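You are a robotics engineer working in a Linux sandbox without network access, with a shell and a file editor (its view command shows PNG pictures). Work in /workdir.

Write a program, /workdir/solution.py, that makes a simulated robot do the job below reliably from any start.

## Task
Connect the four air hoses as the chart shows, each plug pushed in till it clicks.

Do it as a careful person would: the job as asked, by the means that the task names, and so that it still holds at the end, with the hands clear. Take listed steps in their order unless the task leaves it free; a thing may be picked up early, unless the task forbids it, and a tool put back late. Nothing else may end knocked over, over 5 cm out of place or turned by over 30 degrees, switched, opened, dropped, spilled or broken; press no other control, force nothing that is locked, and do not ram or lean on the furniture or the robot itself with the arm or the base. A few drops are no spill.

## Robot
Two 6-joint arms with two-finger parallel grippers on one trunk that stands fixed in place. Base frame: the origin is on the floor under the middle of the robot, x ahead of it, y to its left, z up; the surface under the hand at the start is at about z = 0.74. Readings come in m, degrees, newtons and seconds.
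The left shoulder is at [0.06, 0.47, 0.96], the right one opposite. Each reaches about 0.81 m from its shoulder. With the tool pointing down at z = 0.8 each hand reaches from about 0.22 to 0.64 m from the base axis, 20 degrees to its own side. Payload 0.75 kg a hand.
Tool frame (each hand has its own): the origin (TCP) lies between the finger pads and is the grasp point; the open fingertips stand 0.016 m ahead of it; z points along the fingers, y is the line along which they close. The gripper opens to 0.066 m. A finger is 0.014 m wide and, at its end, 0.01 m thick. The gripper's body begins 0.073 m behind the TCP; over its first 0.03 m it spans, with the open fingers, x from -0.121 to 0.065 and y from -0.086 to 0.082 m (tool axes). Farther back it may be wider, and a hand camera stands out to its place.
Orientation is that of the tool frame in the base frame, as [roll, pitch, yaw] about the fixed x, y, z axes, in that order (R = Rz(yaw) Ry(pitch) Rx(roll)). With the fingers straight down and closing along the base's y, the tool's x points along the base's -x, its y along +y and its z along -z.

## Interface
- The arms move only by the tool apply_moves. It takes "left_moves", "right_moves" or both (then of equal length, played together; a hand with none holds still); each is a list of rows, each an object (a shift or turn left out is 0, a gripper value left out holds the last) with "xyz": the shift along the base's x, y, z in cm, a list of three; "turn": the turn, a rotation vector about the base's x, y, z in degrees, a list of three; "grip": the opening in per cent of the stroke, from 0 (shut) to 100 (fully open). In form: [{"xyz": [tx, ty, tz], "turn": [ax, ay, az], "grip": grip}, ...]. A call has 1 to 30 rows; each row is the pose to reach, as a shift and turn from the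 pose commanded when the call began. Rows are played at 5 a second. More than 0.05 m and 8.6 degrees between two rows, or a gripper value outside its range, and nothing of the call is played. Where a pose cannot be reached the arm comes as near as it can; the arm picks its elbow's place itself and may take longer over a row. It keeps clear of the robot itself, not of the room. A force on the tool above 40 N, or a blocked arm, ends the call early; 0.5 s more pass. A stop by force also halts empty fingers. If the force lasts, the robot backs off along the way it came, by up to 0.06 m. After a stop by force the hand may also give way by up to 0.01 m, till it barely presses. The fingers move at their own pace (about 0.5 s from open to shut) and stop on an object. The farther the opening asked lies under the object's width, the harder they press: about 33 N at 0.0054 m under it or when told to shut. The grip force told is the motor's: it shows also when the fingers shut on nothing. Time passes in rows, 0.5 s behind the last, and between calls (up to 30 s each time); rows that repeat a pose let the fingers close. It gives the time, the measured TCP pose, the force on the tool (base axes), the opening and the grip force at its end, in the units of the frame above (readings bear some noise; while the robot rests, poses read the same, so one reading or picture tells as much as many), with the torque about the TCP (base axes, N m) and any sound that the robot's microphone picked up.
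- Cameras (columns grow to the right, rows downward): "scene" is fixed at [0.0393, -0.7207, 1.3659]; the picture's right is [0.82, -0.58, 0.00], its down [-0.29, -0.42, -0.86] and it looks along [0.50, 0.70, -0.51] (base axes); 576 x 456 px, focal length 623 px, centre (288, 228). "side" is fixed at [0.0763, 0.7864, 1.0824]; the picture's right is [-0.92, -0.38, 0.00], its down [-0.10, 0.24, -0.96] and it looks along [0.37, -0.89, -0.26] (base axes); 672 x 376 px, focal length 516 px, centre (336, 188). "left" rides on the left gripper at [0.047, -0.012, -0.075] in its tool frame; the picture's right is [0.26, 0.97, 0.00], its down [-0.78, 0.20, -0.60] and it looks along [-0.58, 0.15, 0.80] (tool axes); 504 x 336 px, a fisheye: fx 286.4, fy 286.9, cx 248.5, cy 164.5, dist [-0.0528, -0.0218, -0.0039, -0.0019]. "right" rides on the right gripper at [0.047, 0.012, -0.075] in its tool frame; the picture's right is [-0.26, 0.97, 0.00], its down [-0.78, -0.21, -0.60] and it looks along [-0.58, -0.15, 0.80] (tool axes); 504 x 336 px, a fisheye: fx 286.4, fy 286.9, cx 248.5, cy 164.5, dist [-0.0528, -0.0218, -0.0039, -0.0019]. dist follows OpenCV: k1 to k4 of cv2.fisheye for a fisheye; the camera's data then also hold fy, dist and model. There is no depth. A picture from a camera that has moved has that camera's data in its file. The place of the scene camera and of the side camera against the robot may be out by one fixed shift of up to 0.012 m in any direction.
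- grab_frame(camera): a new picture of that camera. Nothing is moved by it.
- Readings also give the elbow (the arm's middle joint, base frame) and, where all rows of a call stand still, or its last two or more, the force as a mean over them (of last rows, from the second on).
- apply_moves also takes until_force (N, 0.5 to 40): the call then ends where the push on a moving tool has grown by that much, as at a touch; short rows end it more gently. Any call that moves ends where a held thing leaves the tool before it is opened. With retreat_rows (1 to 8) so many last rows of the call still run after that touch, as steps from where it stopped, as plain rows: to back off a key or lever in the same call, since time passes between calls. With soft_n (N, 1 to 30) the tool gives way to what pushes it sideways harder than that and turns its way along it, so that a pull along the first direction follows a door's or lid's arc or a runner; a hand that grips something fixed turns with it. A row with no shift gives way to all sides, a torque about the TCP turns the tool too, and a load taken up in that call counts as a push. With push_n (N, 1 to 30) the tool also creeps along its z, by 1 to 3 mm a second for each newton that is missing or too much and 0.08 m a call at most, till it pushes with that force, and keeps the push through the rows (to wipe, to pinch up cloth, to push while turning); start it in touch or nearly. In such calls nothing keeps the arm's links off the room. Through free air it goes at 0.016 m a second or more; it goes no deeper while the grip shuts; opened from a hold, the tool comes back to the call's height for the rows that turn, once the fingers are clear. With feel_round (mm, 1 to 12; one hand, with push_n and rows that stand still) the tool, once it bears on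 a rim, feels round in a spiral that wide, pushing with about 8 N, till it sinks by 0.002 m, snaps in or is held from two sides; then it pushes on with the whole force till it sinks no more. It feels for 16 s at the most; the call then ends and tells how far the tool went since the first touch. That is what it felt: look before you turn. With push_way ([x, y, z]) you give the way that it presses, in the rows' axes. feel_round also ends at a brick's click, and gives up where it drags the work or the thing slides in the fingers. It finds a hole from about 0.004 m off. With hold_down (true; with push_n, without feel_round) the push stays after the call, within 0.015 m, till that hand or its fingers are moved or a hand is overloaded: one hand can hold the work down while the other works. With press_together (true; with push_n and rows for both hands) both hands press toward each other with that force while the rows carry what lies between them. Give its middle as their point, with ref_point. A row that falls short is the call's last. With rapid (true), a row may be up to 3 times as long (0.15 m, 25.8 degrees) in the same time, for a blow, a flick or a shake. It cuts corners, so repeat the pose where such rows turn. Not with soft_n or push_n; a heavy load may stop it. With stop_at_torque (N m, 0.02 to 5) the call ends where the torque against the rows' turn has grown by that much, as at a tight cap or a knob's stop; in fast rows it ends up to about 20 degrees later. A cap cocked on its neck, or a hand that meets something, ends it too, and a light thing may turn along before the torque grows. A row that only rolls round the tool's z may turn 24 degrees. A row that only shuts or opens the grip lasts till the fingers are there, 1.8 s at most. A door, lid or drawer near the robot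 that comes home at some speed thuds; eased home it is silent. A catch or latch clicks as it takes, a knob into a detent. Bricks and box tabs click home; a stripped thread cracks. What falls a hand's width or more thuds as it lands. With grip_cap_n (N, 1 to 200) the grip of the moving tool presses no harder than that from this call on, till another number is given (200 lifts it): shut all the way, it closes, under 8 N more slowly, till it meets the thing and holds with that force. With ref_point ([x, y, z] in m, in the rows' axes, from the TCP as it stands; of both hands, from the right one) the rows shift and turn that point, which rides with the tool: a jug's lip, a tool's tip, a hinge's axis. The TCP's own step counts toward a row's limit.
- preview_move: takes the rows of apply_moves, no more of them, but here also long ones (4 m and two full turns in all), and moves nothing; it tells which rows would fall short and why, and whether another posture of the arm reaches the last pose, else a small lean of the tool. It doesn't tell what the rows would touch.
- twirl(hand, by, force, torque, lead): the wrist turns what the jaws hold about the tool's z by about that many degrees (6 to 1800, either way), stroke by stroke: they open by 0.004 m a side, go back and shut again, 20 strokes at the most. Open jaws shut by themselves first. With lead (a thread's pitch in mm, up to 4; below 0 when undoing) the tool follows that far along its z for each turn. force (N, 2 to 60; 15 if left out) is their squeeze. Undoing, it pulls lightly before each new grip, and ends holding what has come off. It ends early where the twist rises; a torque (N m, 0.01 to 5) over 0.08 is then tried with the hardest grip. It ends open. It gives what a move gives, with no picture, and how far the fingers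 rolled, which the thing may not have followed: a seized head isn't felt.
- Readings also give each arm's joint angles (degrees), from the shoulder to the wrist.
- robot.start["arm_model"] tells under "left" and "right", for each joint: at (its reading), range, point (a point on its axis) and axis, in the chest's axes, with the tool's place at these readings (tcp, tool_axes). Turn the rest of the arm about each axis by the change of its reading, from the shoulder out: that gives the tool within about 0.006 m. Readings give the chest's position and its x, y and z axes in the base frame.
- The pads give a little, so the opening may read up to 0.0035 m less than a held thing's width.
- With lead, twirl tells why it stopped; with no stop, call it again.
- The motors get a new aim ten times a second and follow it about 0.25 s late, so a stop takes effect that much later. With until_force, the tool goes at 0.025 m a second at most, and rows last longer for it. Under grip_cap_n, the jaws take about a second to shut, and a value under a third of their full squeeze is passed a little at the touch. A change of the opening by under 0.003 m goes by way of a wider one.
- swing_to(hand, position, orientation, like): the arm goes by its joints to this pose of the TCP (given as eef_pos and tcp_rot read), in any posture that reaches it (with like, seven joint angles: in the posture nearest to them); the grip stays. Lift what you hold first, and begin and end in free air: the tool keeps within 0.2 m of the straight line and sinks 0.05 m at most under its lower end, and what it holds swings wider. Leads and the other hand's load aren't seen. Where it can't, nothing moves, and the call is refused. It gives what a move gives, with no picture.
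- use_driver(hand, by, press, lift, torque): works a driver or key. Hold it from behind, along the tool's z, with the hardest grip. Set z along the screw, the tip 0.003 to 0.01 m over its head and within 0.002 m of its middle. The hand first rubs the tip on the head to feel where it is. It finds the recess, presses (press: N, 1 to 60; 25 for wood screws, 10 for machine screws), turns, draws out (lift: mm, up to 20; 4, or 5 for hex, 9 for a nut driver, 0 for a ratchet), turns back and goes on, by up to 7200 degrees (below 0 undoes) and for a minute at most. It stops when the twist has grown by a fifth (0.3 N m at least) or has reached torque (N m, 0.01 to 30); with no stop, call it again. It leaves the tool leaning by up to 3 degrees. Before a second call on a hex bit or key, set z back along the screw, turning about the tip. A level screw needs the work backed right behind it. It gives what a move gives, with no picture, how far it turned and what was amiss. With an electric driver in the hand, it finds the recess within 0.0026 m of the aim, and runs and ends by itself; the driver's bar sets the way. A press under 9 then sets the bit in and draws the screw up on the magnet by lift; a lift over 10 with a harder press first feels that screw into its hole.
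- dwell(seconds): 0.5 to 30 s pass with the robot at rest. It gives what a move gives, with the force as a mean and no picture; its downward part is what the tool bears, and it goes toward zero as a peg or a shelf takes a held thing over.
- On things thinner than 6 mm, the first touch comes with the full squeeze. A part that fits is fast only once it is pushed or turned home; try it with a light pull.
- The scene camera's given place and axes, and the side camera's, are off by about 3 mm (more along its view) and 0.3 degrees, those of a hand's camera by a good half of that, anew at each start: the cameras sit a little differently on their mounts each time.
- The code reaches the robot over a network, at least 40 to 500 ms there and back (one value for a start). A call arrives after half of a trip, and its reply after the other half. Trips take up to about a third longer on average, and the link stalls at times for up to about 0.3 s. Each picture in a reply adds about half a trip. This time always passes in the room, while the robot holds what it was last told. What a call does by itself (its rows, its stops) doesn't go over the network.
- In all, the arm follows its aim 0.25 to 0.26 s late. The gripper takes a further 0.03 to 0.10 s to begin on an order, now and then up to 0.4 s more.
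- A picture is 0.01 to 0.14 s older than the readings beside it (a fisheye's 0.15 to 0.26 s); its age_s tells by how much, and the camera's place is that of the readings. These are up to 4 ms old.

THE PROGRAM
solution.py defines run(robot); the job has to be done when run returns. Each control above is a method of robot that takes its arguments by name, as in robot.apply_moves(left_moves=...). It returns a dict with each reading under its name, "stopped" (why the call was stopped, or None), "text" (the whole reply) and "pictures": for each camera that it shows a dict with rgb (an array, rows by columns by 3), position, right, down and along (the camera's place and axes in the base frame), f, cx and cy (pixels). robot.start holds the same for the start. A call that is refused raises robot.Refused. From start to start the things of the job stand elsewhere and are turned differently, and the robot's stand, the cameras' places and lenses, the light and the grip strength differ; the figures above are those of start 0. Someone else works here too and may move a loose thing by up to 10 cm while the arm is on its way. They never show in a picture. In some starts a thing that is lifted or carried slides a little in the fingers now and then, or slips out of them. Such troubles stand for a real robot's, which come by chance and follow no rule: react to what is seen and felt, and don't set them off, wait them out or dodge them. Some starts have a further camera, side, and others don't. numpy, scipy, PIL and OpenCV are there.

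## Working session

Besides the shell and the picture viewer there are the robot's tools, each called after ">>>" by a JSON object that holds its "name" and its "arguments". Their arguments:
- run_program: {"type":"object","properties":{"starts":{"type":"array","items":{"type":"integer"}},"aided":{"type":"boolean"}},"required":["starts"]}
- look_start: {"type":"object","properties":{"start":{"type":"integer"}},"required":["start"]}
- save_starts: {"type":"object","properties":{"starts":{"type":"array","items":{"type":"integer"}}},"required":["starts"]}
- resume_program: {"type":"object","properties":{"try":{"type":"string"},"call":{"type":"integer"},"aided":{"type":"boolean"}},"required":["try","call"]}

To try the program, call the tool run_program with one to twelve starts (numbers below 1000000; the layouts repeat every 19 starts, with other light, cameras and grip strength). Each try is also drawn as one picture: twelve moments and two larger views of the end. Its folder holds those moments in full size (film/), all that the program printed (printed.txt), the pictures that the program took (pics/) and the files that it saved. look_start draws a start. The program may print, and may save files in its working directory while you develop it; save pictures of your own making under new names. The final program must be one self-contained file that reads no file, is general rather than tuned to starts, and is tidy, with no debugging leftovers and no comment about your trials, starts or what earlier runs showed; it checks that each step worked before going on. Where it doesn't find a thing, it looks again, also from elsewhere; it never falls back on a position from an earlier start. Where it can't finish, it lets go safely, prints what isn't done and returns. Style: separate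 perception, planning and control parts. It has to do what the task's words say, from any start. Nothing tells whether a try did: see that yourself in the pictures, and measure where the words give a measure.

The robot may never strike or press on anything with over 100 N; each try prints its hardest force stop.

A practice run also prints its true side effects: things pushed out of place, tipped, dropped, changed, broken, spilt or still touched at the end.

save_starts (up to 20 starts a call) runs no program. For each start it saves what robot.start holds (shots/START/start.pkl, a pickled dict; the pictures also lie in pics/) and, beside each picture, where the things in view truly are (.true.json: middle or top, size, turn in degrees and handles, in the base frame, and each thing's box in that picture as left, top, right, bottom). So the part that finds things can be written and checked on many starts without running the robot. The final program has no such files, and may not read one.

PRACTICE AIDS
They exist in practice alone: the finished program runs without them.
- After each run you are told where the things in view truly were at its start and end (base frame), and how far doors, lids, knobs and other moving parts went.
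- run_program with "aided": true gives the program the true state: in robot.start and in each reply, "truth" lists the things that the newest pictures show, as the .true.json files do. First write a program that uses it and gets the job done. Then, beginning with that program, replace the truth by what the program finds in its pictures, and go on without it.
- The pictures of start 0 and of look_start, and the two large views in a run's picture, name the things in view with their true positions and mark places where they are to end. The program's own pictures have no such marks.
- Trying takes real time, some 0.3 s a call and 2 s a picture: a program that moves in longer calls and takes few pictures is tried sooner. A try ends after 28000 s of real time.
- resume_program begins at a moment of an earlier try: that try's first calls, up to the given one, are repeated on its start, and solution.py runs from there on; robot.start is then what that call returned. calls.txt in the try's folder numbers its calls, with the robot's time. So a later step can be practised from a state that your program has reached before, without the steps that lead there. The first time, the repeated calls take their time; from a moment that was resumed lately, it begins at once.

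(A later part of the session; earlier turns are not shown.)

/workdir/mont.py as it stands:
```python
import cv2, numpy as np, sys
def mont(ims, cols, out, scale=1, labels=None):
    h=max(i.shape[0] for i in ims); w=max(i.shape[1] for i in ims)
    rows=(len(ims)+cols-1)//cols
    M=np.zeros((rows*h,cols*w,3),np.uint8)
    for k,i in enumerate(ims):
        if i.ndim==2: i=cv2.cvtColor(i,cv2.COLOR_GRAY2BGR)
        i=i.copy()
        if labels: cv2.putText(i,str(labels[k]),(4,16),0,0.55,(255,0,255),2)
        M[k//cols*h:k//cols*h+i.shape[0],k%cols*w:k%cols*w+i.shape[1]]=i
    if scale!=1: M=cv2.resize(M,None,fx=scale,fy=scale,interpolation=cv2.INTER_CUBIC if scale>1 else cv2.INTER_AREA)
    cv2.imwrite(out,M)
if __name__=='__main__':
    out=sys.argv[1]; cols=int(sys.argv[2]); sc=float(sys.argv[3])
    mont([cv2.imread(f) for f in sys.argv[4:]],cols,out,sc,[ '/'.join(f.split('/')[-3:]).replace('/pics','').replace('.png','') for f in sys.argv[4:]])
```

View /workdir/v/a.png

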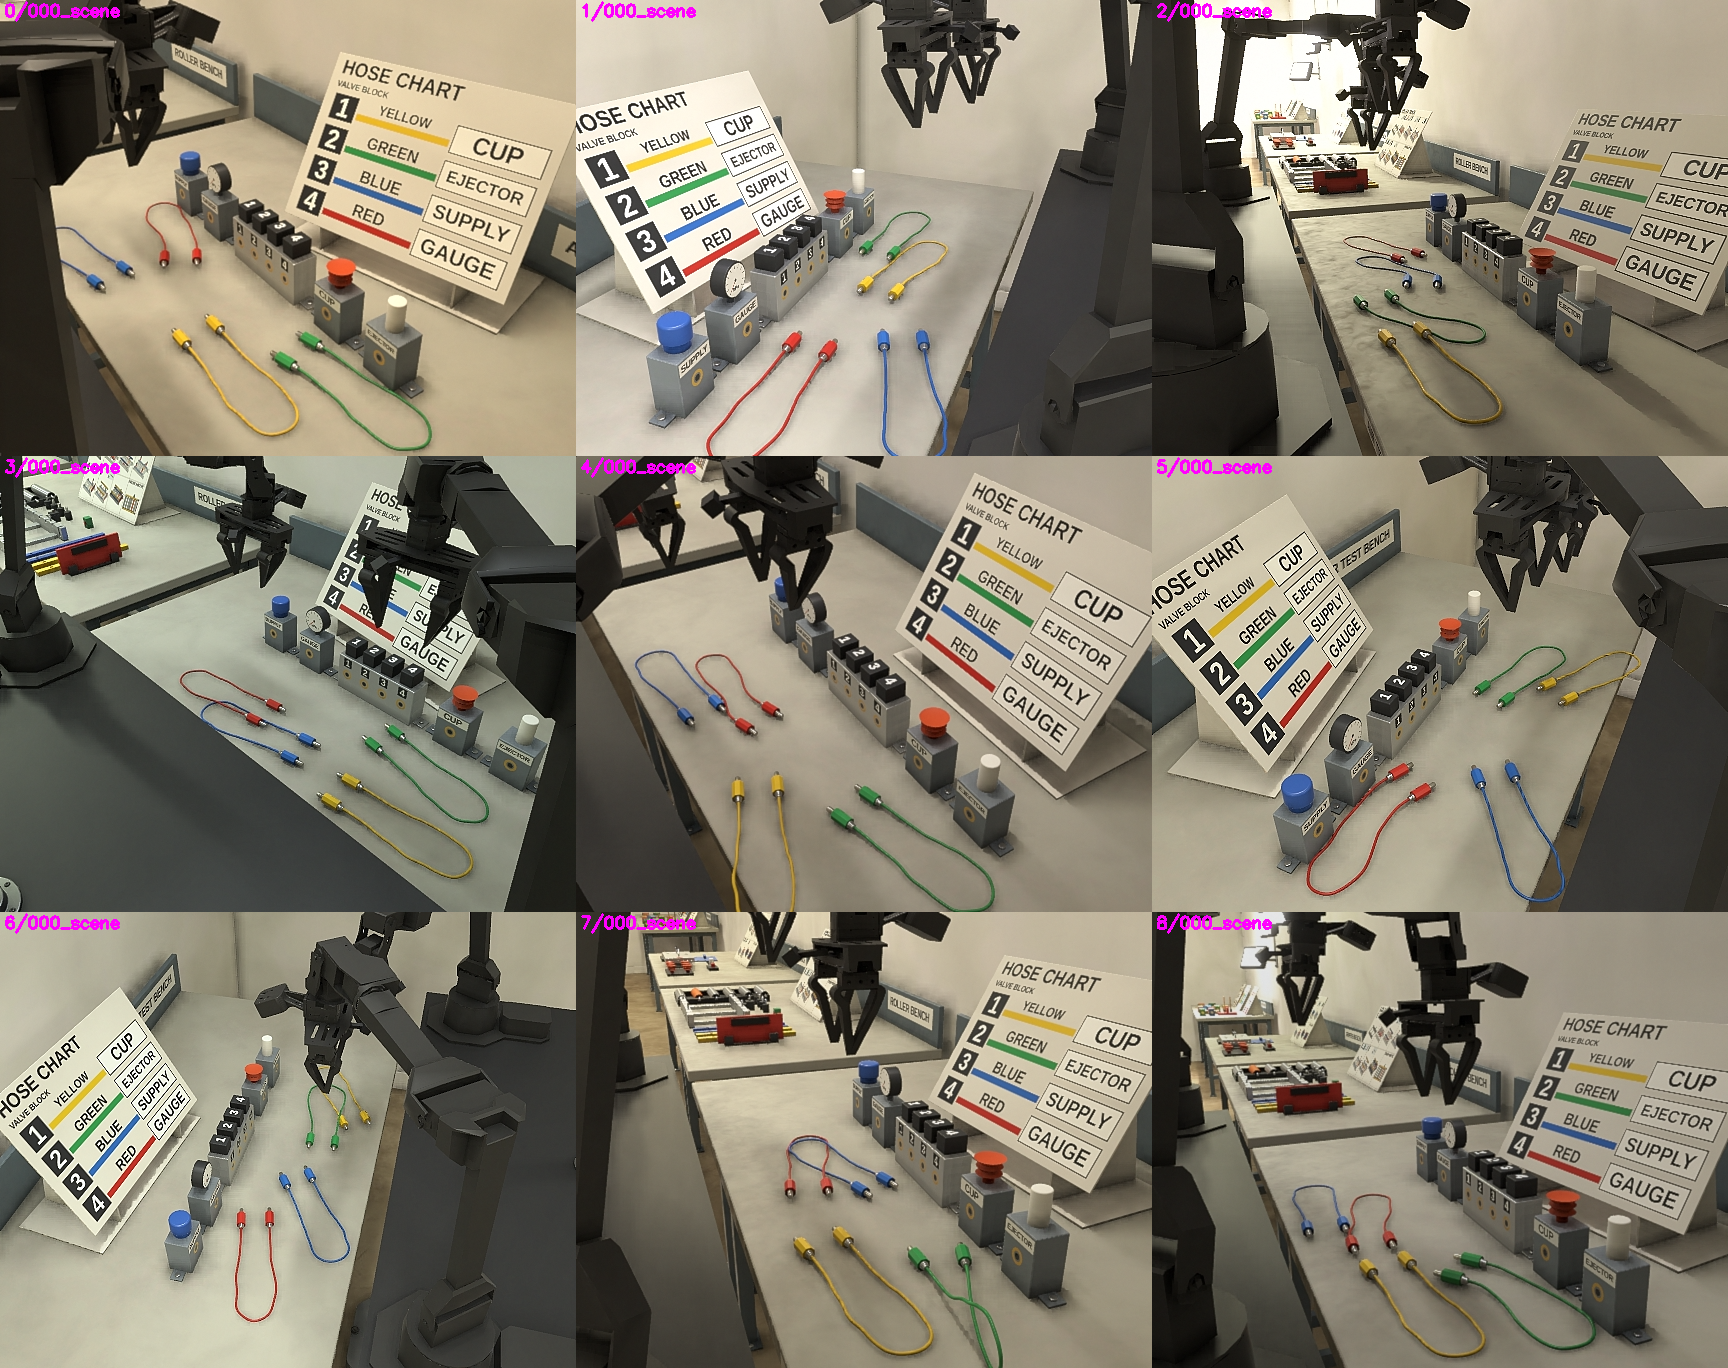

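View /workdir/v/b.png

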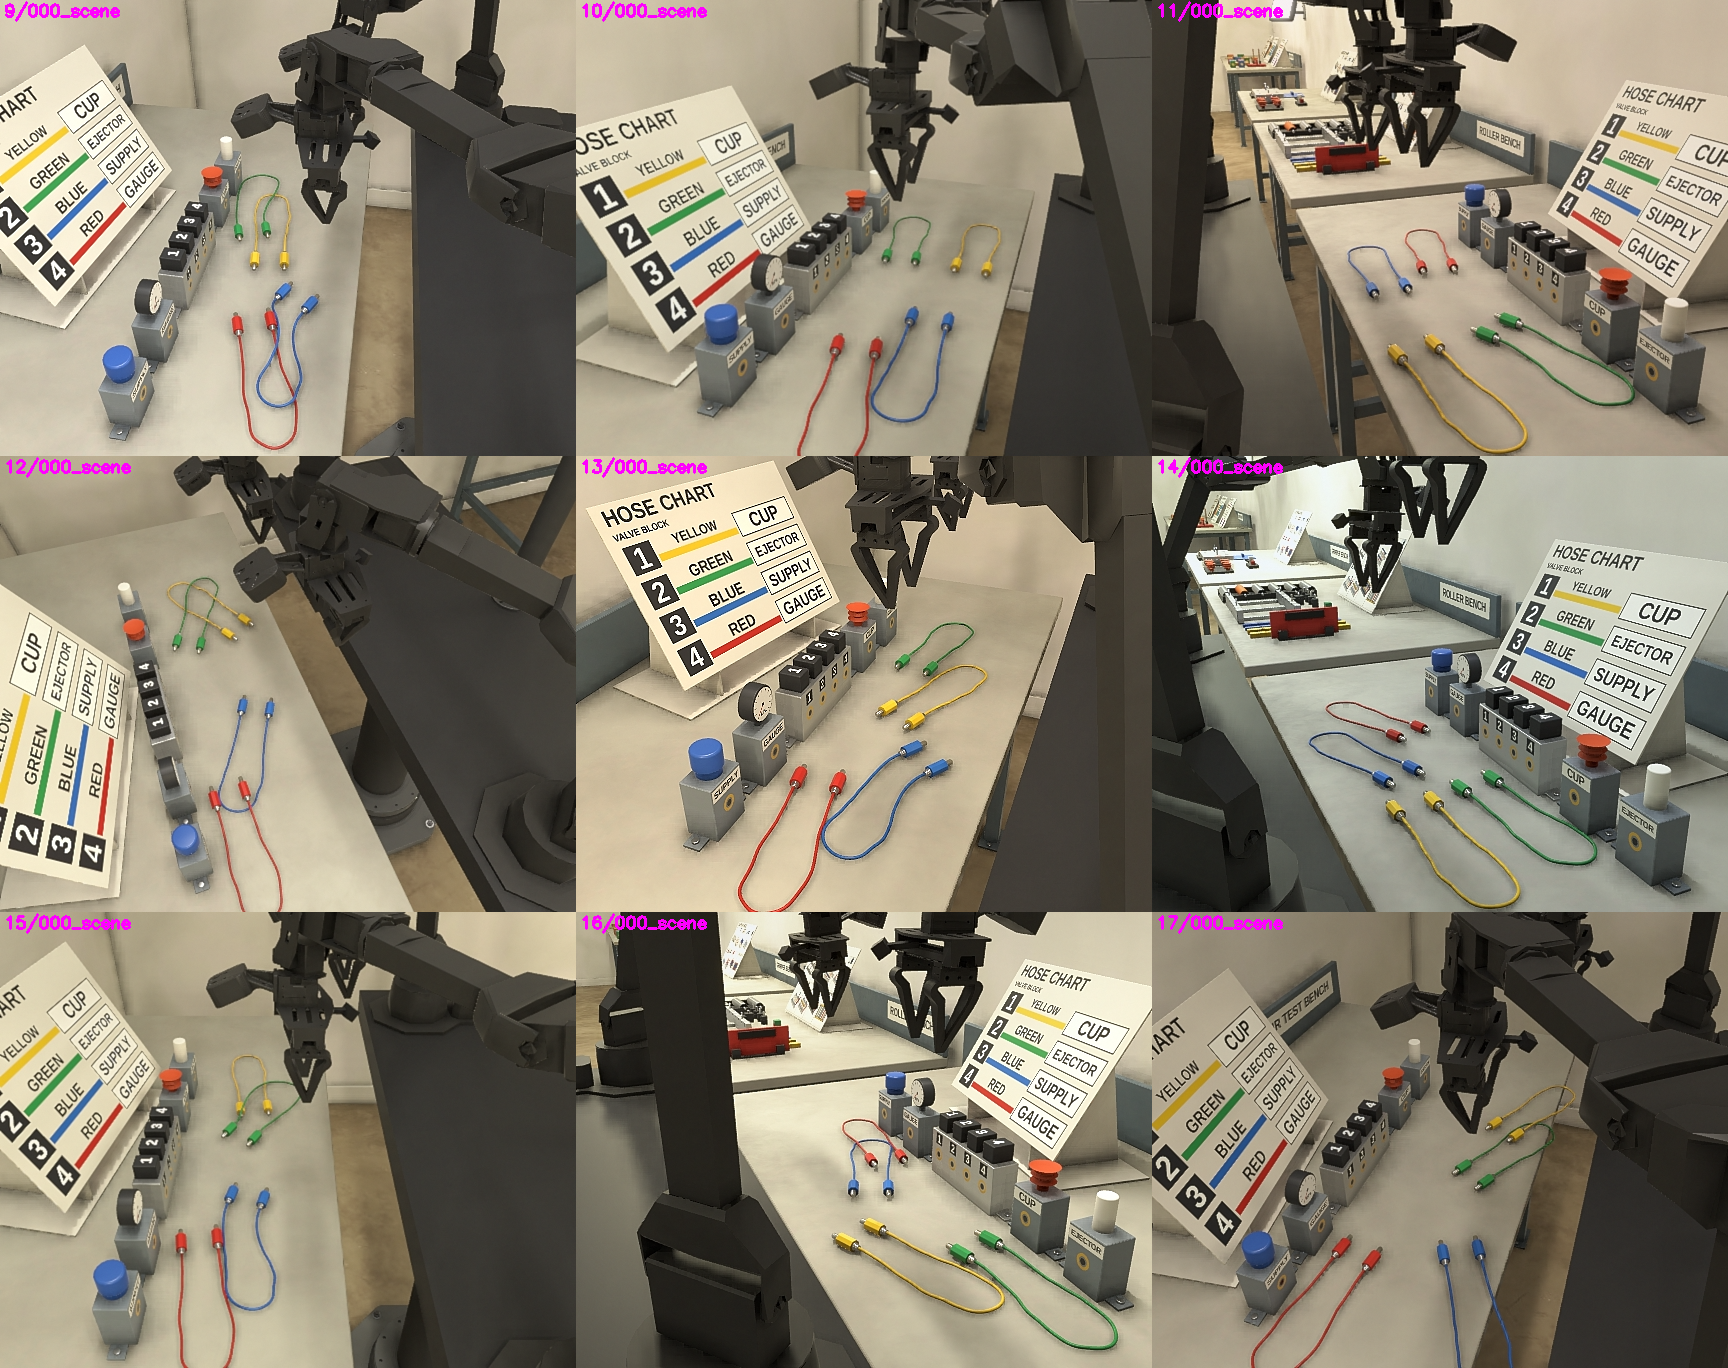

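View /workdir/v/d.png

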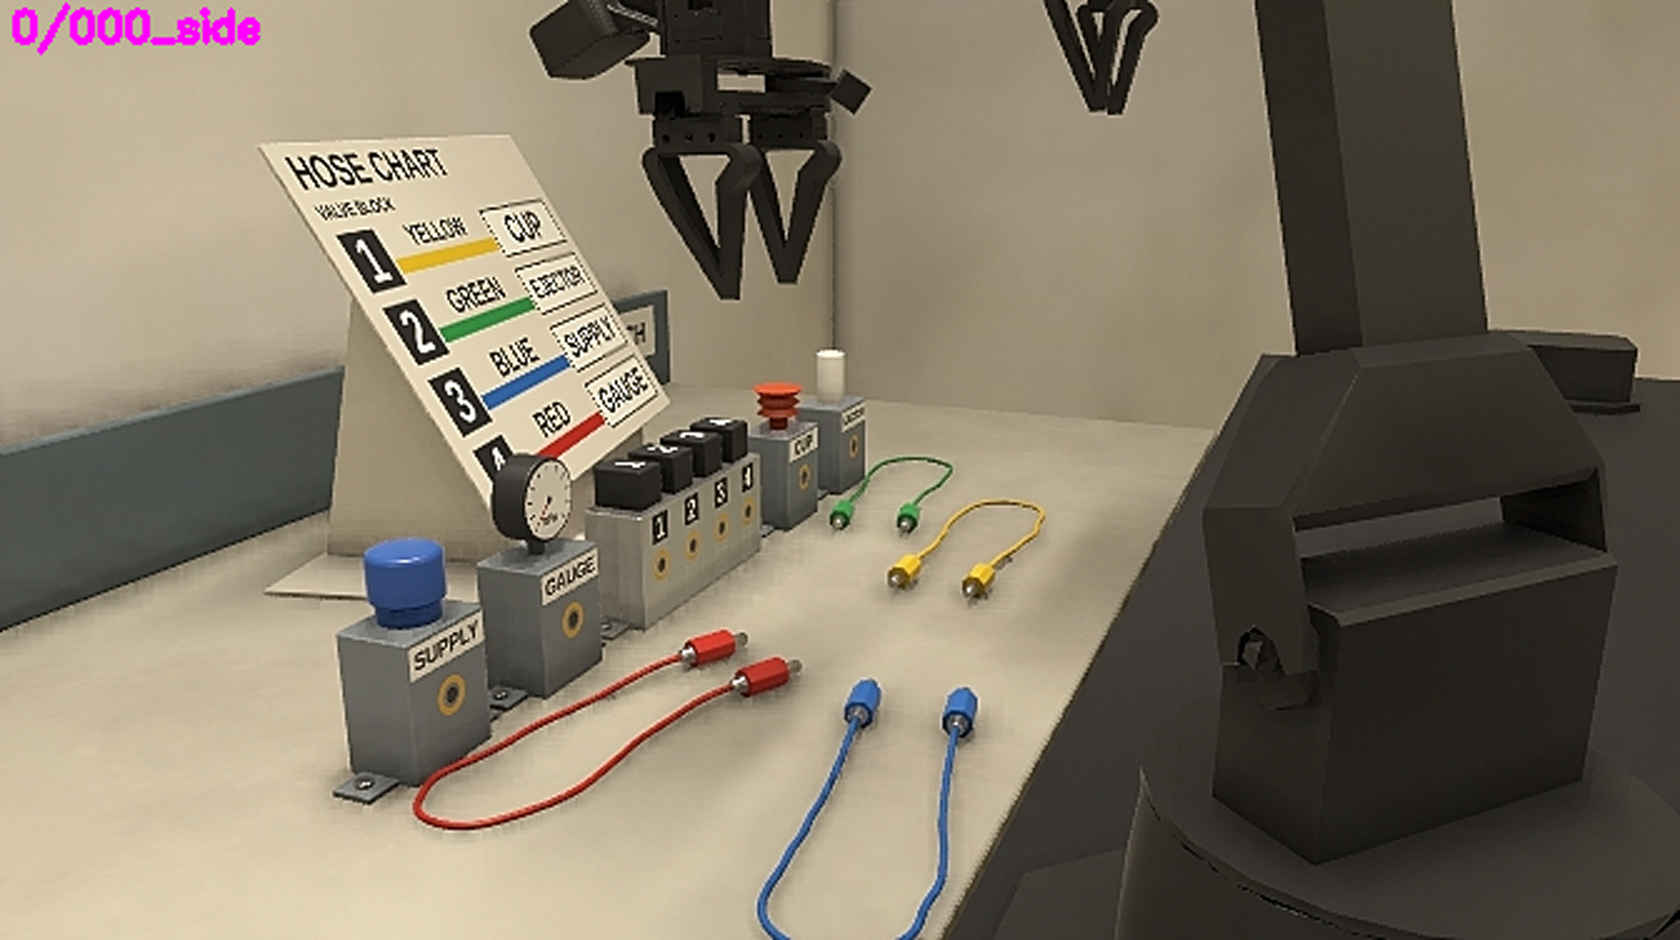

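```bash
cd /workdir; python3 mont.py v/a.png 3 0.9 shots/{1,2,3,4,5,6,7,8,9,10,11,12}/pics/000_side.png; python3 mont.py v/b.png 4 0.95 shots/{1,2,3,4,5,6,7,8}/pics/000_{left,right}.png; python3 - <<'E'
import pickle, json, glob, numpy as np
for s in range(19):
    d=pickle.load(open(f'shots/{s}/start.pkl','rb'))
    am=d['arm_model']
    print(s, d['left_eef_pos'], d['left_tcp_rot'], d['right_eef_pos'], d['right_tcp_rot'], am['left']['point'][1], d['chest position'], d['chest axes'][0])
    for c,p in d['pictures'].items(): print('    ',c,p['position'],p['rgb'].shape,p['f'],p['cx'],p['cy'],p.get('dist'))
E
```

```text
0 [0.3777, 0.1756, 1.0017] [179.5, -0.7, 179.9] [0.2648, -0.1163, 1.0913] [-179.2, -0.4, -179.7] [0.06, 0.47, 0.0] [-0.0001, -0.0, 0.9598] [1.0, 0.0004, 0.0]
     scene [ 0.0393 -0.7207  1.3659] (456, 576, 3) 622.7 288.0 228.0 None
     right [ 0.2179 -0.1037  1.1668] (336, 504, 3) 286.4 248.5 164.5 [-0.0528 -0.0218 -0.0039 -0.0019]
     left [0.3329 0.1633 1.0782] (336, 504, 3) 286.4 248.5 164.5 [-0.0528 -0.0218 -0.0039 -0.0019]
     side [0.0763 0.7864 1.0824] (376, 672, 3) 516.5 336.0 188.0 None
1 [0.2981, 0.1897, 1.0879] [179.5, -0.6, 179.9] [0.284, -0.0511, 1.0627] [-179.4, -0.4, -179.6] [0.06, 0.47, 0.0] [-0.0001, -0.0, 0.96] [1.0, 0.0004, 0.0]
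     scene [0.0953 0.8574 1.2469] (456, 576, 3) 594.1 288.0 228.0 None
     right [ 0.2379 -0.0384  1.1381] (336, 504, 3) 286.4 248.5 164.5 [-0.0528 -0.0218 -0.0039 -0.0019]
     left [0.2517 0.1776 1.1644] (336, 504, 3) 286.4 248.5 164.5 [-0.0528 -0.0218 -0.0039 -0.0019]
     side [ 0.4307 -0.0205  1.7899] (376, 672, 3) 367.3 336.0 188.0 None
2 [0.3383, 0.0989, 1.0014] [179.3, -0.6, 179.8] [0.3052, -0.1783, 1.0773] [-179.3, -0.4, -179.8] [0.06, 0.47, 0.0] [0.0001, 0.0001, 0.96] [1.0, 0.0004, 0.0]
     scene [ 0.1231 -0.8818  1.1052] (456, 576, 3) 522.7 288.0 228.0 None
     right [ 0.2579 -0.1641  1.1528] (336, 504, 3) 286.4 248.5 164.5 [-0.0528 -0.0218 -0.0039 -0.0019]
     left [0.2913 0.0847 1.0778] (336, 504, 3) 286.4 248.5 164.5 [-0.0528 -0.0218 -0.0039 -0.0019]
     side [0.3992 0.1881 1.7943] (376, 672, 3) 409.1 336.0 188.0 None
3 [0.3712, 0.1886, 1.0018] [179.5, -0.8, 179.8] [0.3129, -0.1636, 1.0729] [-179.3, -0.6, -179.8] [0.06, 0.47, 0.0] [0.0003, 0.0, 0.96] [1.0, 0.0, 0.0]
     scene [-0.1849 -0.4758  1.4147] (456, 576, 3) 532.1 288.0 228.0 None
     right [ 0.2664 -0.151   1.1487] (336, 504, 3) 286.4 248.5 164.5 [-0.0528 -0.0218 -0.0039 -0.0019]
     left [0.326  0.1762 1.0781] (336, 504, 3) 286.4 248.5 164.5 [-0.0528 -0.0218 -0.0039 -0.0019]
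     side [0.1545 0.1317 1.7726] (376, 672, 3) 350.6 336.0 188.0 None
4 [0.2859, 0.0414, 1.0472] [179.2, -0.4, 179.6] [0.3234, -0.265, 1.1163] [-179.5, -0.5, -179.9] [0.06, 0.47, 0.0] [0.0001, -0.0, 0.9601] [1.0, 0.0004, 0.0]
     scene [ 0.0969 -0.7747  1.4186] (456, 576, 3) 626.4 288.0 228.0 None
     right [ 0.2773 -0.2527  1.192 ] (336, 504, 3) 286.4 248.5 164.5 [-0.0528 -0.0218 -0.0039 -0.0019]
     left [0.2394 0.029  1.1232] (336, 504, 3) 286.4 248.5 164.5 [-0.0528 -0.0218 -0.0039 -0.0019]
     side [0.4528 0.0462 1.7781] (376, 672, 3) 404.0 336.0 188.0 None
5 [0.305, 0.179, 1.119] [179.4, -0.6, 179.8] [0.3305, -0.1224, 1.0297] [-179.4, -0.4, -179.8] [0.06, 0.47, 0.0] [0.0001, 0.0001, 0.96] [1.0, 0.0004, 0.0]
     scene [0.1314 0.7188 1.4056] (456, 576, 3) 576.3 288.0 228.0 None
     right [ 0.2845 -0.1094  1.1052] (336, 504, 3) 286.4 248.5 164.5 [-0.0528 -0.0218 -0.0039 -0.0019]
     left [0.258  0.1667 1.1952] (336, 504, 3) 286.4 248.5 164.5 [-0.0528 -0.0218 -0.0039 -0.0019]
     side [ 0.5503 -0.1624  1.77  ] (376, 672, 3) 382.5 336.0 188.0 None
6 [0.3026, 0.1835, 1.1074] [179.4, -0.6, 179.9] [0.2764, -0.0816, 1.0564] [-179.2, -0.5, -179.8] [0.06, 0.47, 0.0] [-0.0, -0.0001, 0.9599] [1.0, 0.0, 0.0]
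     scene [0.1717 0.9751 1.7172] (456, 576, 3) 626.4 288.0 228.0 None
     right [ 0.2297 -0.0676  1.1317] (336, 504, 3) 286.4 248.5 164.5 [-0.0528 -0.0218 -0.0039 -0.0019]
     left [0.2554 0.1698 1.1837] (336, 504, 3) 286.4 248.5 164.5 [-0.0528 -0.0218 -0.0039 -0.0019]
     side [ 0.2384 -0.6103  1.4953] (376, 672, 3) 452.1 336.0 188.0 None
7 [0.3125, 0.1641, 1.0931] [179.4, -0.6, 179.9] [0.3346, -0.1102, 1.0258] [-179.3, -0.5, -179.8] [0.06, 0.47, 0.0] [0.0001, -0.0, 0.96] [1.0, 0.0, 0.0]
     scene [ 0.1311 -0.7635  1.1956] (456, 576, 3) 626.4 288.0 228.0 None
     right [ 0.288  -0.0961  1.101 ] (336, 504, 3) 286.4 248.5 164.5 [-0.0528 -0.0218 -0.0039 -0.0019]
     left [0.2655 0.15   1.1694] (336, 504, 3) 286.4 248.5 164.5 [-0.0528 -0.0218 -0.0039 -0.0019]
     side [0.186  0.6439 1.4892] (376, 672, 3) 469.5 336.0 188.0 None
8 [0.2695, 0.1051, 1.0695] [179.2, -0.3, 179.8] [0.3677, -0.1966, 1.0022] [-179.4, -0.6, -179.9] [0.06, 0.47, 0.0] [-0.0001, 0.0002, 0.9599] [1.0, 0.0, 0.0]
     scene [ 0.1005 -0.8635  1.1429] (456, 576, 3) 626.4 288.0 228.0 None
     right [ 0.3222 -0.1835  1.0778] (336, 504, 3) 286.4 248.5 164.5 [-0.0528 -0.0218 -0.0039 -0.0019]
     left [0.2223 0.0927 1.1457] (336, 504, 3) 286.4 248.5 164.5 [-0.0528 -0.0218 -0.0039 -0.0019]
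     side [ 0.0523 -0.1263  2.1137] (376, 672, 3) 516.5 336.0 188.0 None
9 [0.3324, 0.119, 1.0253] [179.3, -0.6, 179.9] [0.3236, -0.1398, 1.0017] [-179.3, -0.6, -179.7] [0.06, 0.47, 0.0] [-0.0, 0.0, 0.9598] [1.0, 0.0004, 0.0]
     scene [0.2869 0.7011 1.4515] (456, 576, 3) 545.0 288.0 228.0 None
     right [ 0.2766 -0.1265  1.0771] (336, 504, 3) 286.4 248.5 164.5 [-0.0528 -0.0218 -0.0039 -0.0019]
     left [0.2866 0.1052 1.1017] (336, 504, 3) 286.4 248.5 164.5 [-0.0528 -0.0218 -0.0039 -0.0019]
     side [ 0.2721 -0.6905  1.4514] (376, 672, 3) 499.6 336.0 188.0 None
10 [0.35, 0.0374, 1.0] [179.1, -0.6, 179.7] [0.3299, -0.2979, 1.1221] [-179.5, -0.6, -179.9] [0.06, 0.47, 0.0] [-0.0001, 0.0001, 0.96] [1.0, 0.0, 0.0]
     scene [0.1595 0.6687 1.2241] (456, 576, 3) 553.9 288.0 228.0 None
     right [ 0.2841 -0.2856  1.1975] (336, 504, 3) 286.4 248.5 164.5 [-0.0528 -0.0218 -0.0039 -0.0019]
     left [0.304 0.025 1.076] (336, 504, 3) 286.4 248.5 164.5 [-0.0528 -0.0218 -0.0039 -0.0019]
     side [ 0.0058 -0.1689  1.7202] (376, 672, 3) 371.9 336.0 188.0 None
11 [0.33, 0.124, 1.0016] [179.4, -0.6, 179.8] [0.3335, -0.1143, 1.0265] [-179.3, -0.5, -179.7] [0.06, 0.47, 0.0] [0.0, -0.0001, 0.9599] [1.0, 0.0, 0.0]
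     scene [ 0.1184 -0.7689  1.1772] (456, 576, 3) 604.7 288.0 228.0 None
     right [ 0.2863 -0.1009  1.1021] (336, 504, 3) 286.4 248.5 164.5 [-0.0528 -0.0218 -0.0039 -0.0019]
     left [0.2844 0.1097 1.0784] (336, 504, 3) 286.4 248.5 164.5 [-0.0528 -0.0218 -0.0039 -0.0019]
     side [0.4267 0.2667 1.7624] (376, 672, 3) 430.4 336.0 188.0 None
12 [0.3148, 0.1613, 1.1011] [179.3, -0.5, 179.9] [0.3236, -0.1402, 1.0492] [-179.3, -0.4, -179.7] [0.06, 0.47, 0.0] [-0.0001, 0.0001, 0.96] [1.0, 0.0, 0.0]
     scene [0.5202 0.5731 1.5986] (456, 576, 3) 495.0 288.0 228.0 None
     right [ 0.2774 -0.1262  1.1248] (336, 504, 3) 286.4 248.5 164.5 [-0.0528 -0.0218 -0.0039 -0.0019]
     left [0.267  0.1478 1.1774] (336, 504, 3) 286.4 248.5 164.5 [-0.0528 -0.0218 -0.0039 -0.0019]
     side [0.2032 0.8379 1.1292] (376, 672, 3) 479.5 336.0 188.0 None
13 [0.334, 0.1149, 1.0473] [179.2, -0.5, 179.8] [0.3729, -0.2605, 1.0227] [-179.5, -0.7, -179.8] [0.06, 0.47, 0.0] [0.0, -0.0001, 0.9599] [1.0, 0.0, 0.0]
     scene [0.123  0.7186 1.3001] (456, 576, 3) 626.4 288.0 228.0 None
     right [ 0.3266 -0.2484  1.0985] (336, 504, 3) 286.4 248.5 164.5 [-0.0528 -0.0218 -0.0039 -0.0019]
     left [0.2884 0.1024 1.1239] (336, 504, 3) 286.4 248.5 164.5 [-0.0528 -0.0218 -0.0039 -0.0019]
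     side [-0.2605 -0.5005  1.3801] (376, 672, 3) 515.5 336.0 188.0 None
14 [0.3496, 0.0396, 1.0218] [179.2, -0.6, 179.7] [0.3115, -0.2789, 1.1214] [-179.6, -0.4, 180.0] [0.06, 0.47, 0.0] [-0.0002, -0.0, 0.9601] [1.0, 0.0004, 0.0]
     scene [ 0.0577 -0.8496  1.1692] (456, 576, 3) 626.4 288.0 228.0 None
     right [ 0.2641 -0.2665  1.1968] (336, 504, 3) 286.4 248.5 164.5 [-0.0528 -0.0218 -0.0039 -0.0019]
     left [0.3047 0.0256 1.0984] (336, 504, 3) 286.4 248.5 164.5 [-0.0528 -0.0218 -0.0039 -0.0019]
     side [ 0.0105 -0.0458  1.7188] (376, 672, 3) 383.3 336.0 188.0 None
15 [0.3303, 0.123, 1.0401] [179.2, -0.6, 179.7] [0.2696, -0.1038, 1.0679] [-179.3, -0.3, -179.8] [0.06, 0.47, 0.0] [-0.0, 0.0, 0.9601] [1.0, 0.0, 0.0]
     scene [0.3541 0.7134 1.429 ] (456, 576, 3) 553.9 288.0 228.0 None
     right [ 0.2234 -0.0909  1.1433] (336, 504, 3) 286.4 248.5 164.5 [-0.0528 -0.0218 -0.0039 -0.0019]
     left [0.2838 0.1114 1.117 ] (336, 504, 3) 286.4 248.5 164.5 [-0.0528 -0.0218 -0.0039 -0.0019]
     side [ 0.2227 -0.1829  1.7873] (376, 672, 3) 395.1 336.0 188.0 None
16 [0.3357, 0.1095, 1.0319] [179.3, -0.5, 179.8] [0.3373, -0.246, 1.0567] [-179.5, -0.7, -179.8] [0.06, 0.47, 0.0] [0.0002, 0.0001, 0.96] [1.0, 0.0, 0.0]
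     scene [ 0.0178 -0.8219  1.2074] (456, 576, 3) 623.6 288.0 228.0 None
     right [ 0.2911 -0.232   1.1324] (336, 504, 3) 286.4 248.5 164.5 [-0.0528 -0.0218 -0.0039 -0.0019]
     left [0.2885 0.0954 1.1082] (336, 504, 3) 286.4 248.5 164.5 [-0.0528 -0.0218 -0.0039 -0.0019]
     side [0.1487 0.6897 1.4035] (376, 672, 3) 505.4 336.0 188.0 None
17 [0.3209, 0.1488, 1.0499] [179.3, -0.6, 179.8] [0.2671, -0.1098, 1.0655] [-179.3, -0.4, -179.6] [0.06, 0.47, 0.0] [-0.0002, 0.0, 0.9599] [1.0, 0.0004, 0.0]
     scene [0.1819 0.6665 1.4278] (456, 576, 3) 548.8 288.0 228.0 None
     right [ 0.22   -0.0967  1.1412] (336, 504, 3) 286.4 248.5 164.5 [-0.0528 -0.0218 -0.0039 -0.0019]
     left [0.2751 0.1344 1.1261] (336, 504, 3) 286.4 248.5 164.5 [-0.0528 -0.0218 -0.0039 -0.0019]
     side [ 0.3185 -0.3362  1.7308] (376, 672, 3) 414.9 336.0 188.0 None
18 [0.2799, 0.0701, 1.0673] [179.2, -0.5, 179.8] [0.3712, -0.2779, 1.0962] [-179.6, -0.7, -179.8] [0.06, 0.47, 0.0] [0.0001, 0.0, 0.9601] [1.0, 0.0, 0.0]
     scene [ 0.2554 -0.9064  1.087 ] (456, 576, 3) 541.4 288.0 228.0 None
     right [ 0.3243 -0.2657  1.172 ] (336, 504, 3) 286.4 248.5 164.5 [-0.0528 -0.0218 -0.0039 -0.0019]
     left [0.2346 0.0564 1.1438] (336, 504, 3) 286.4 248.5 164.5 [-0.0528 -0.0218 -0.0039 -0.0019]
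     side [-0.0731 -0.2971  2.0546] (376, 672, 3) 516.5 336.0 188.0 None
```

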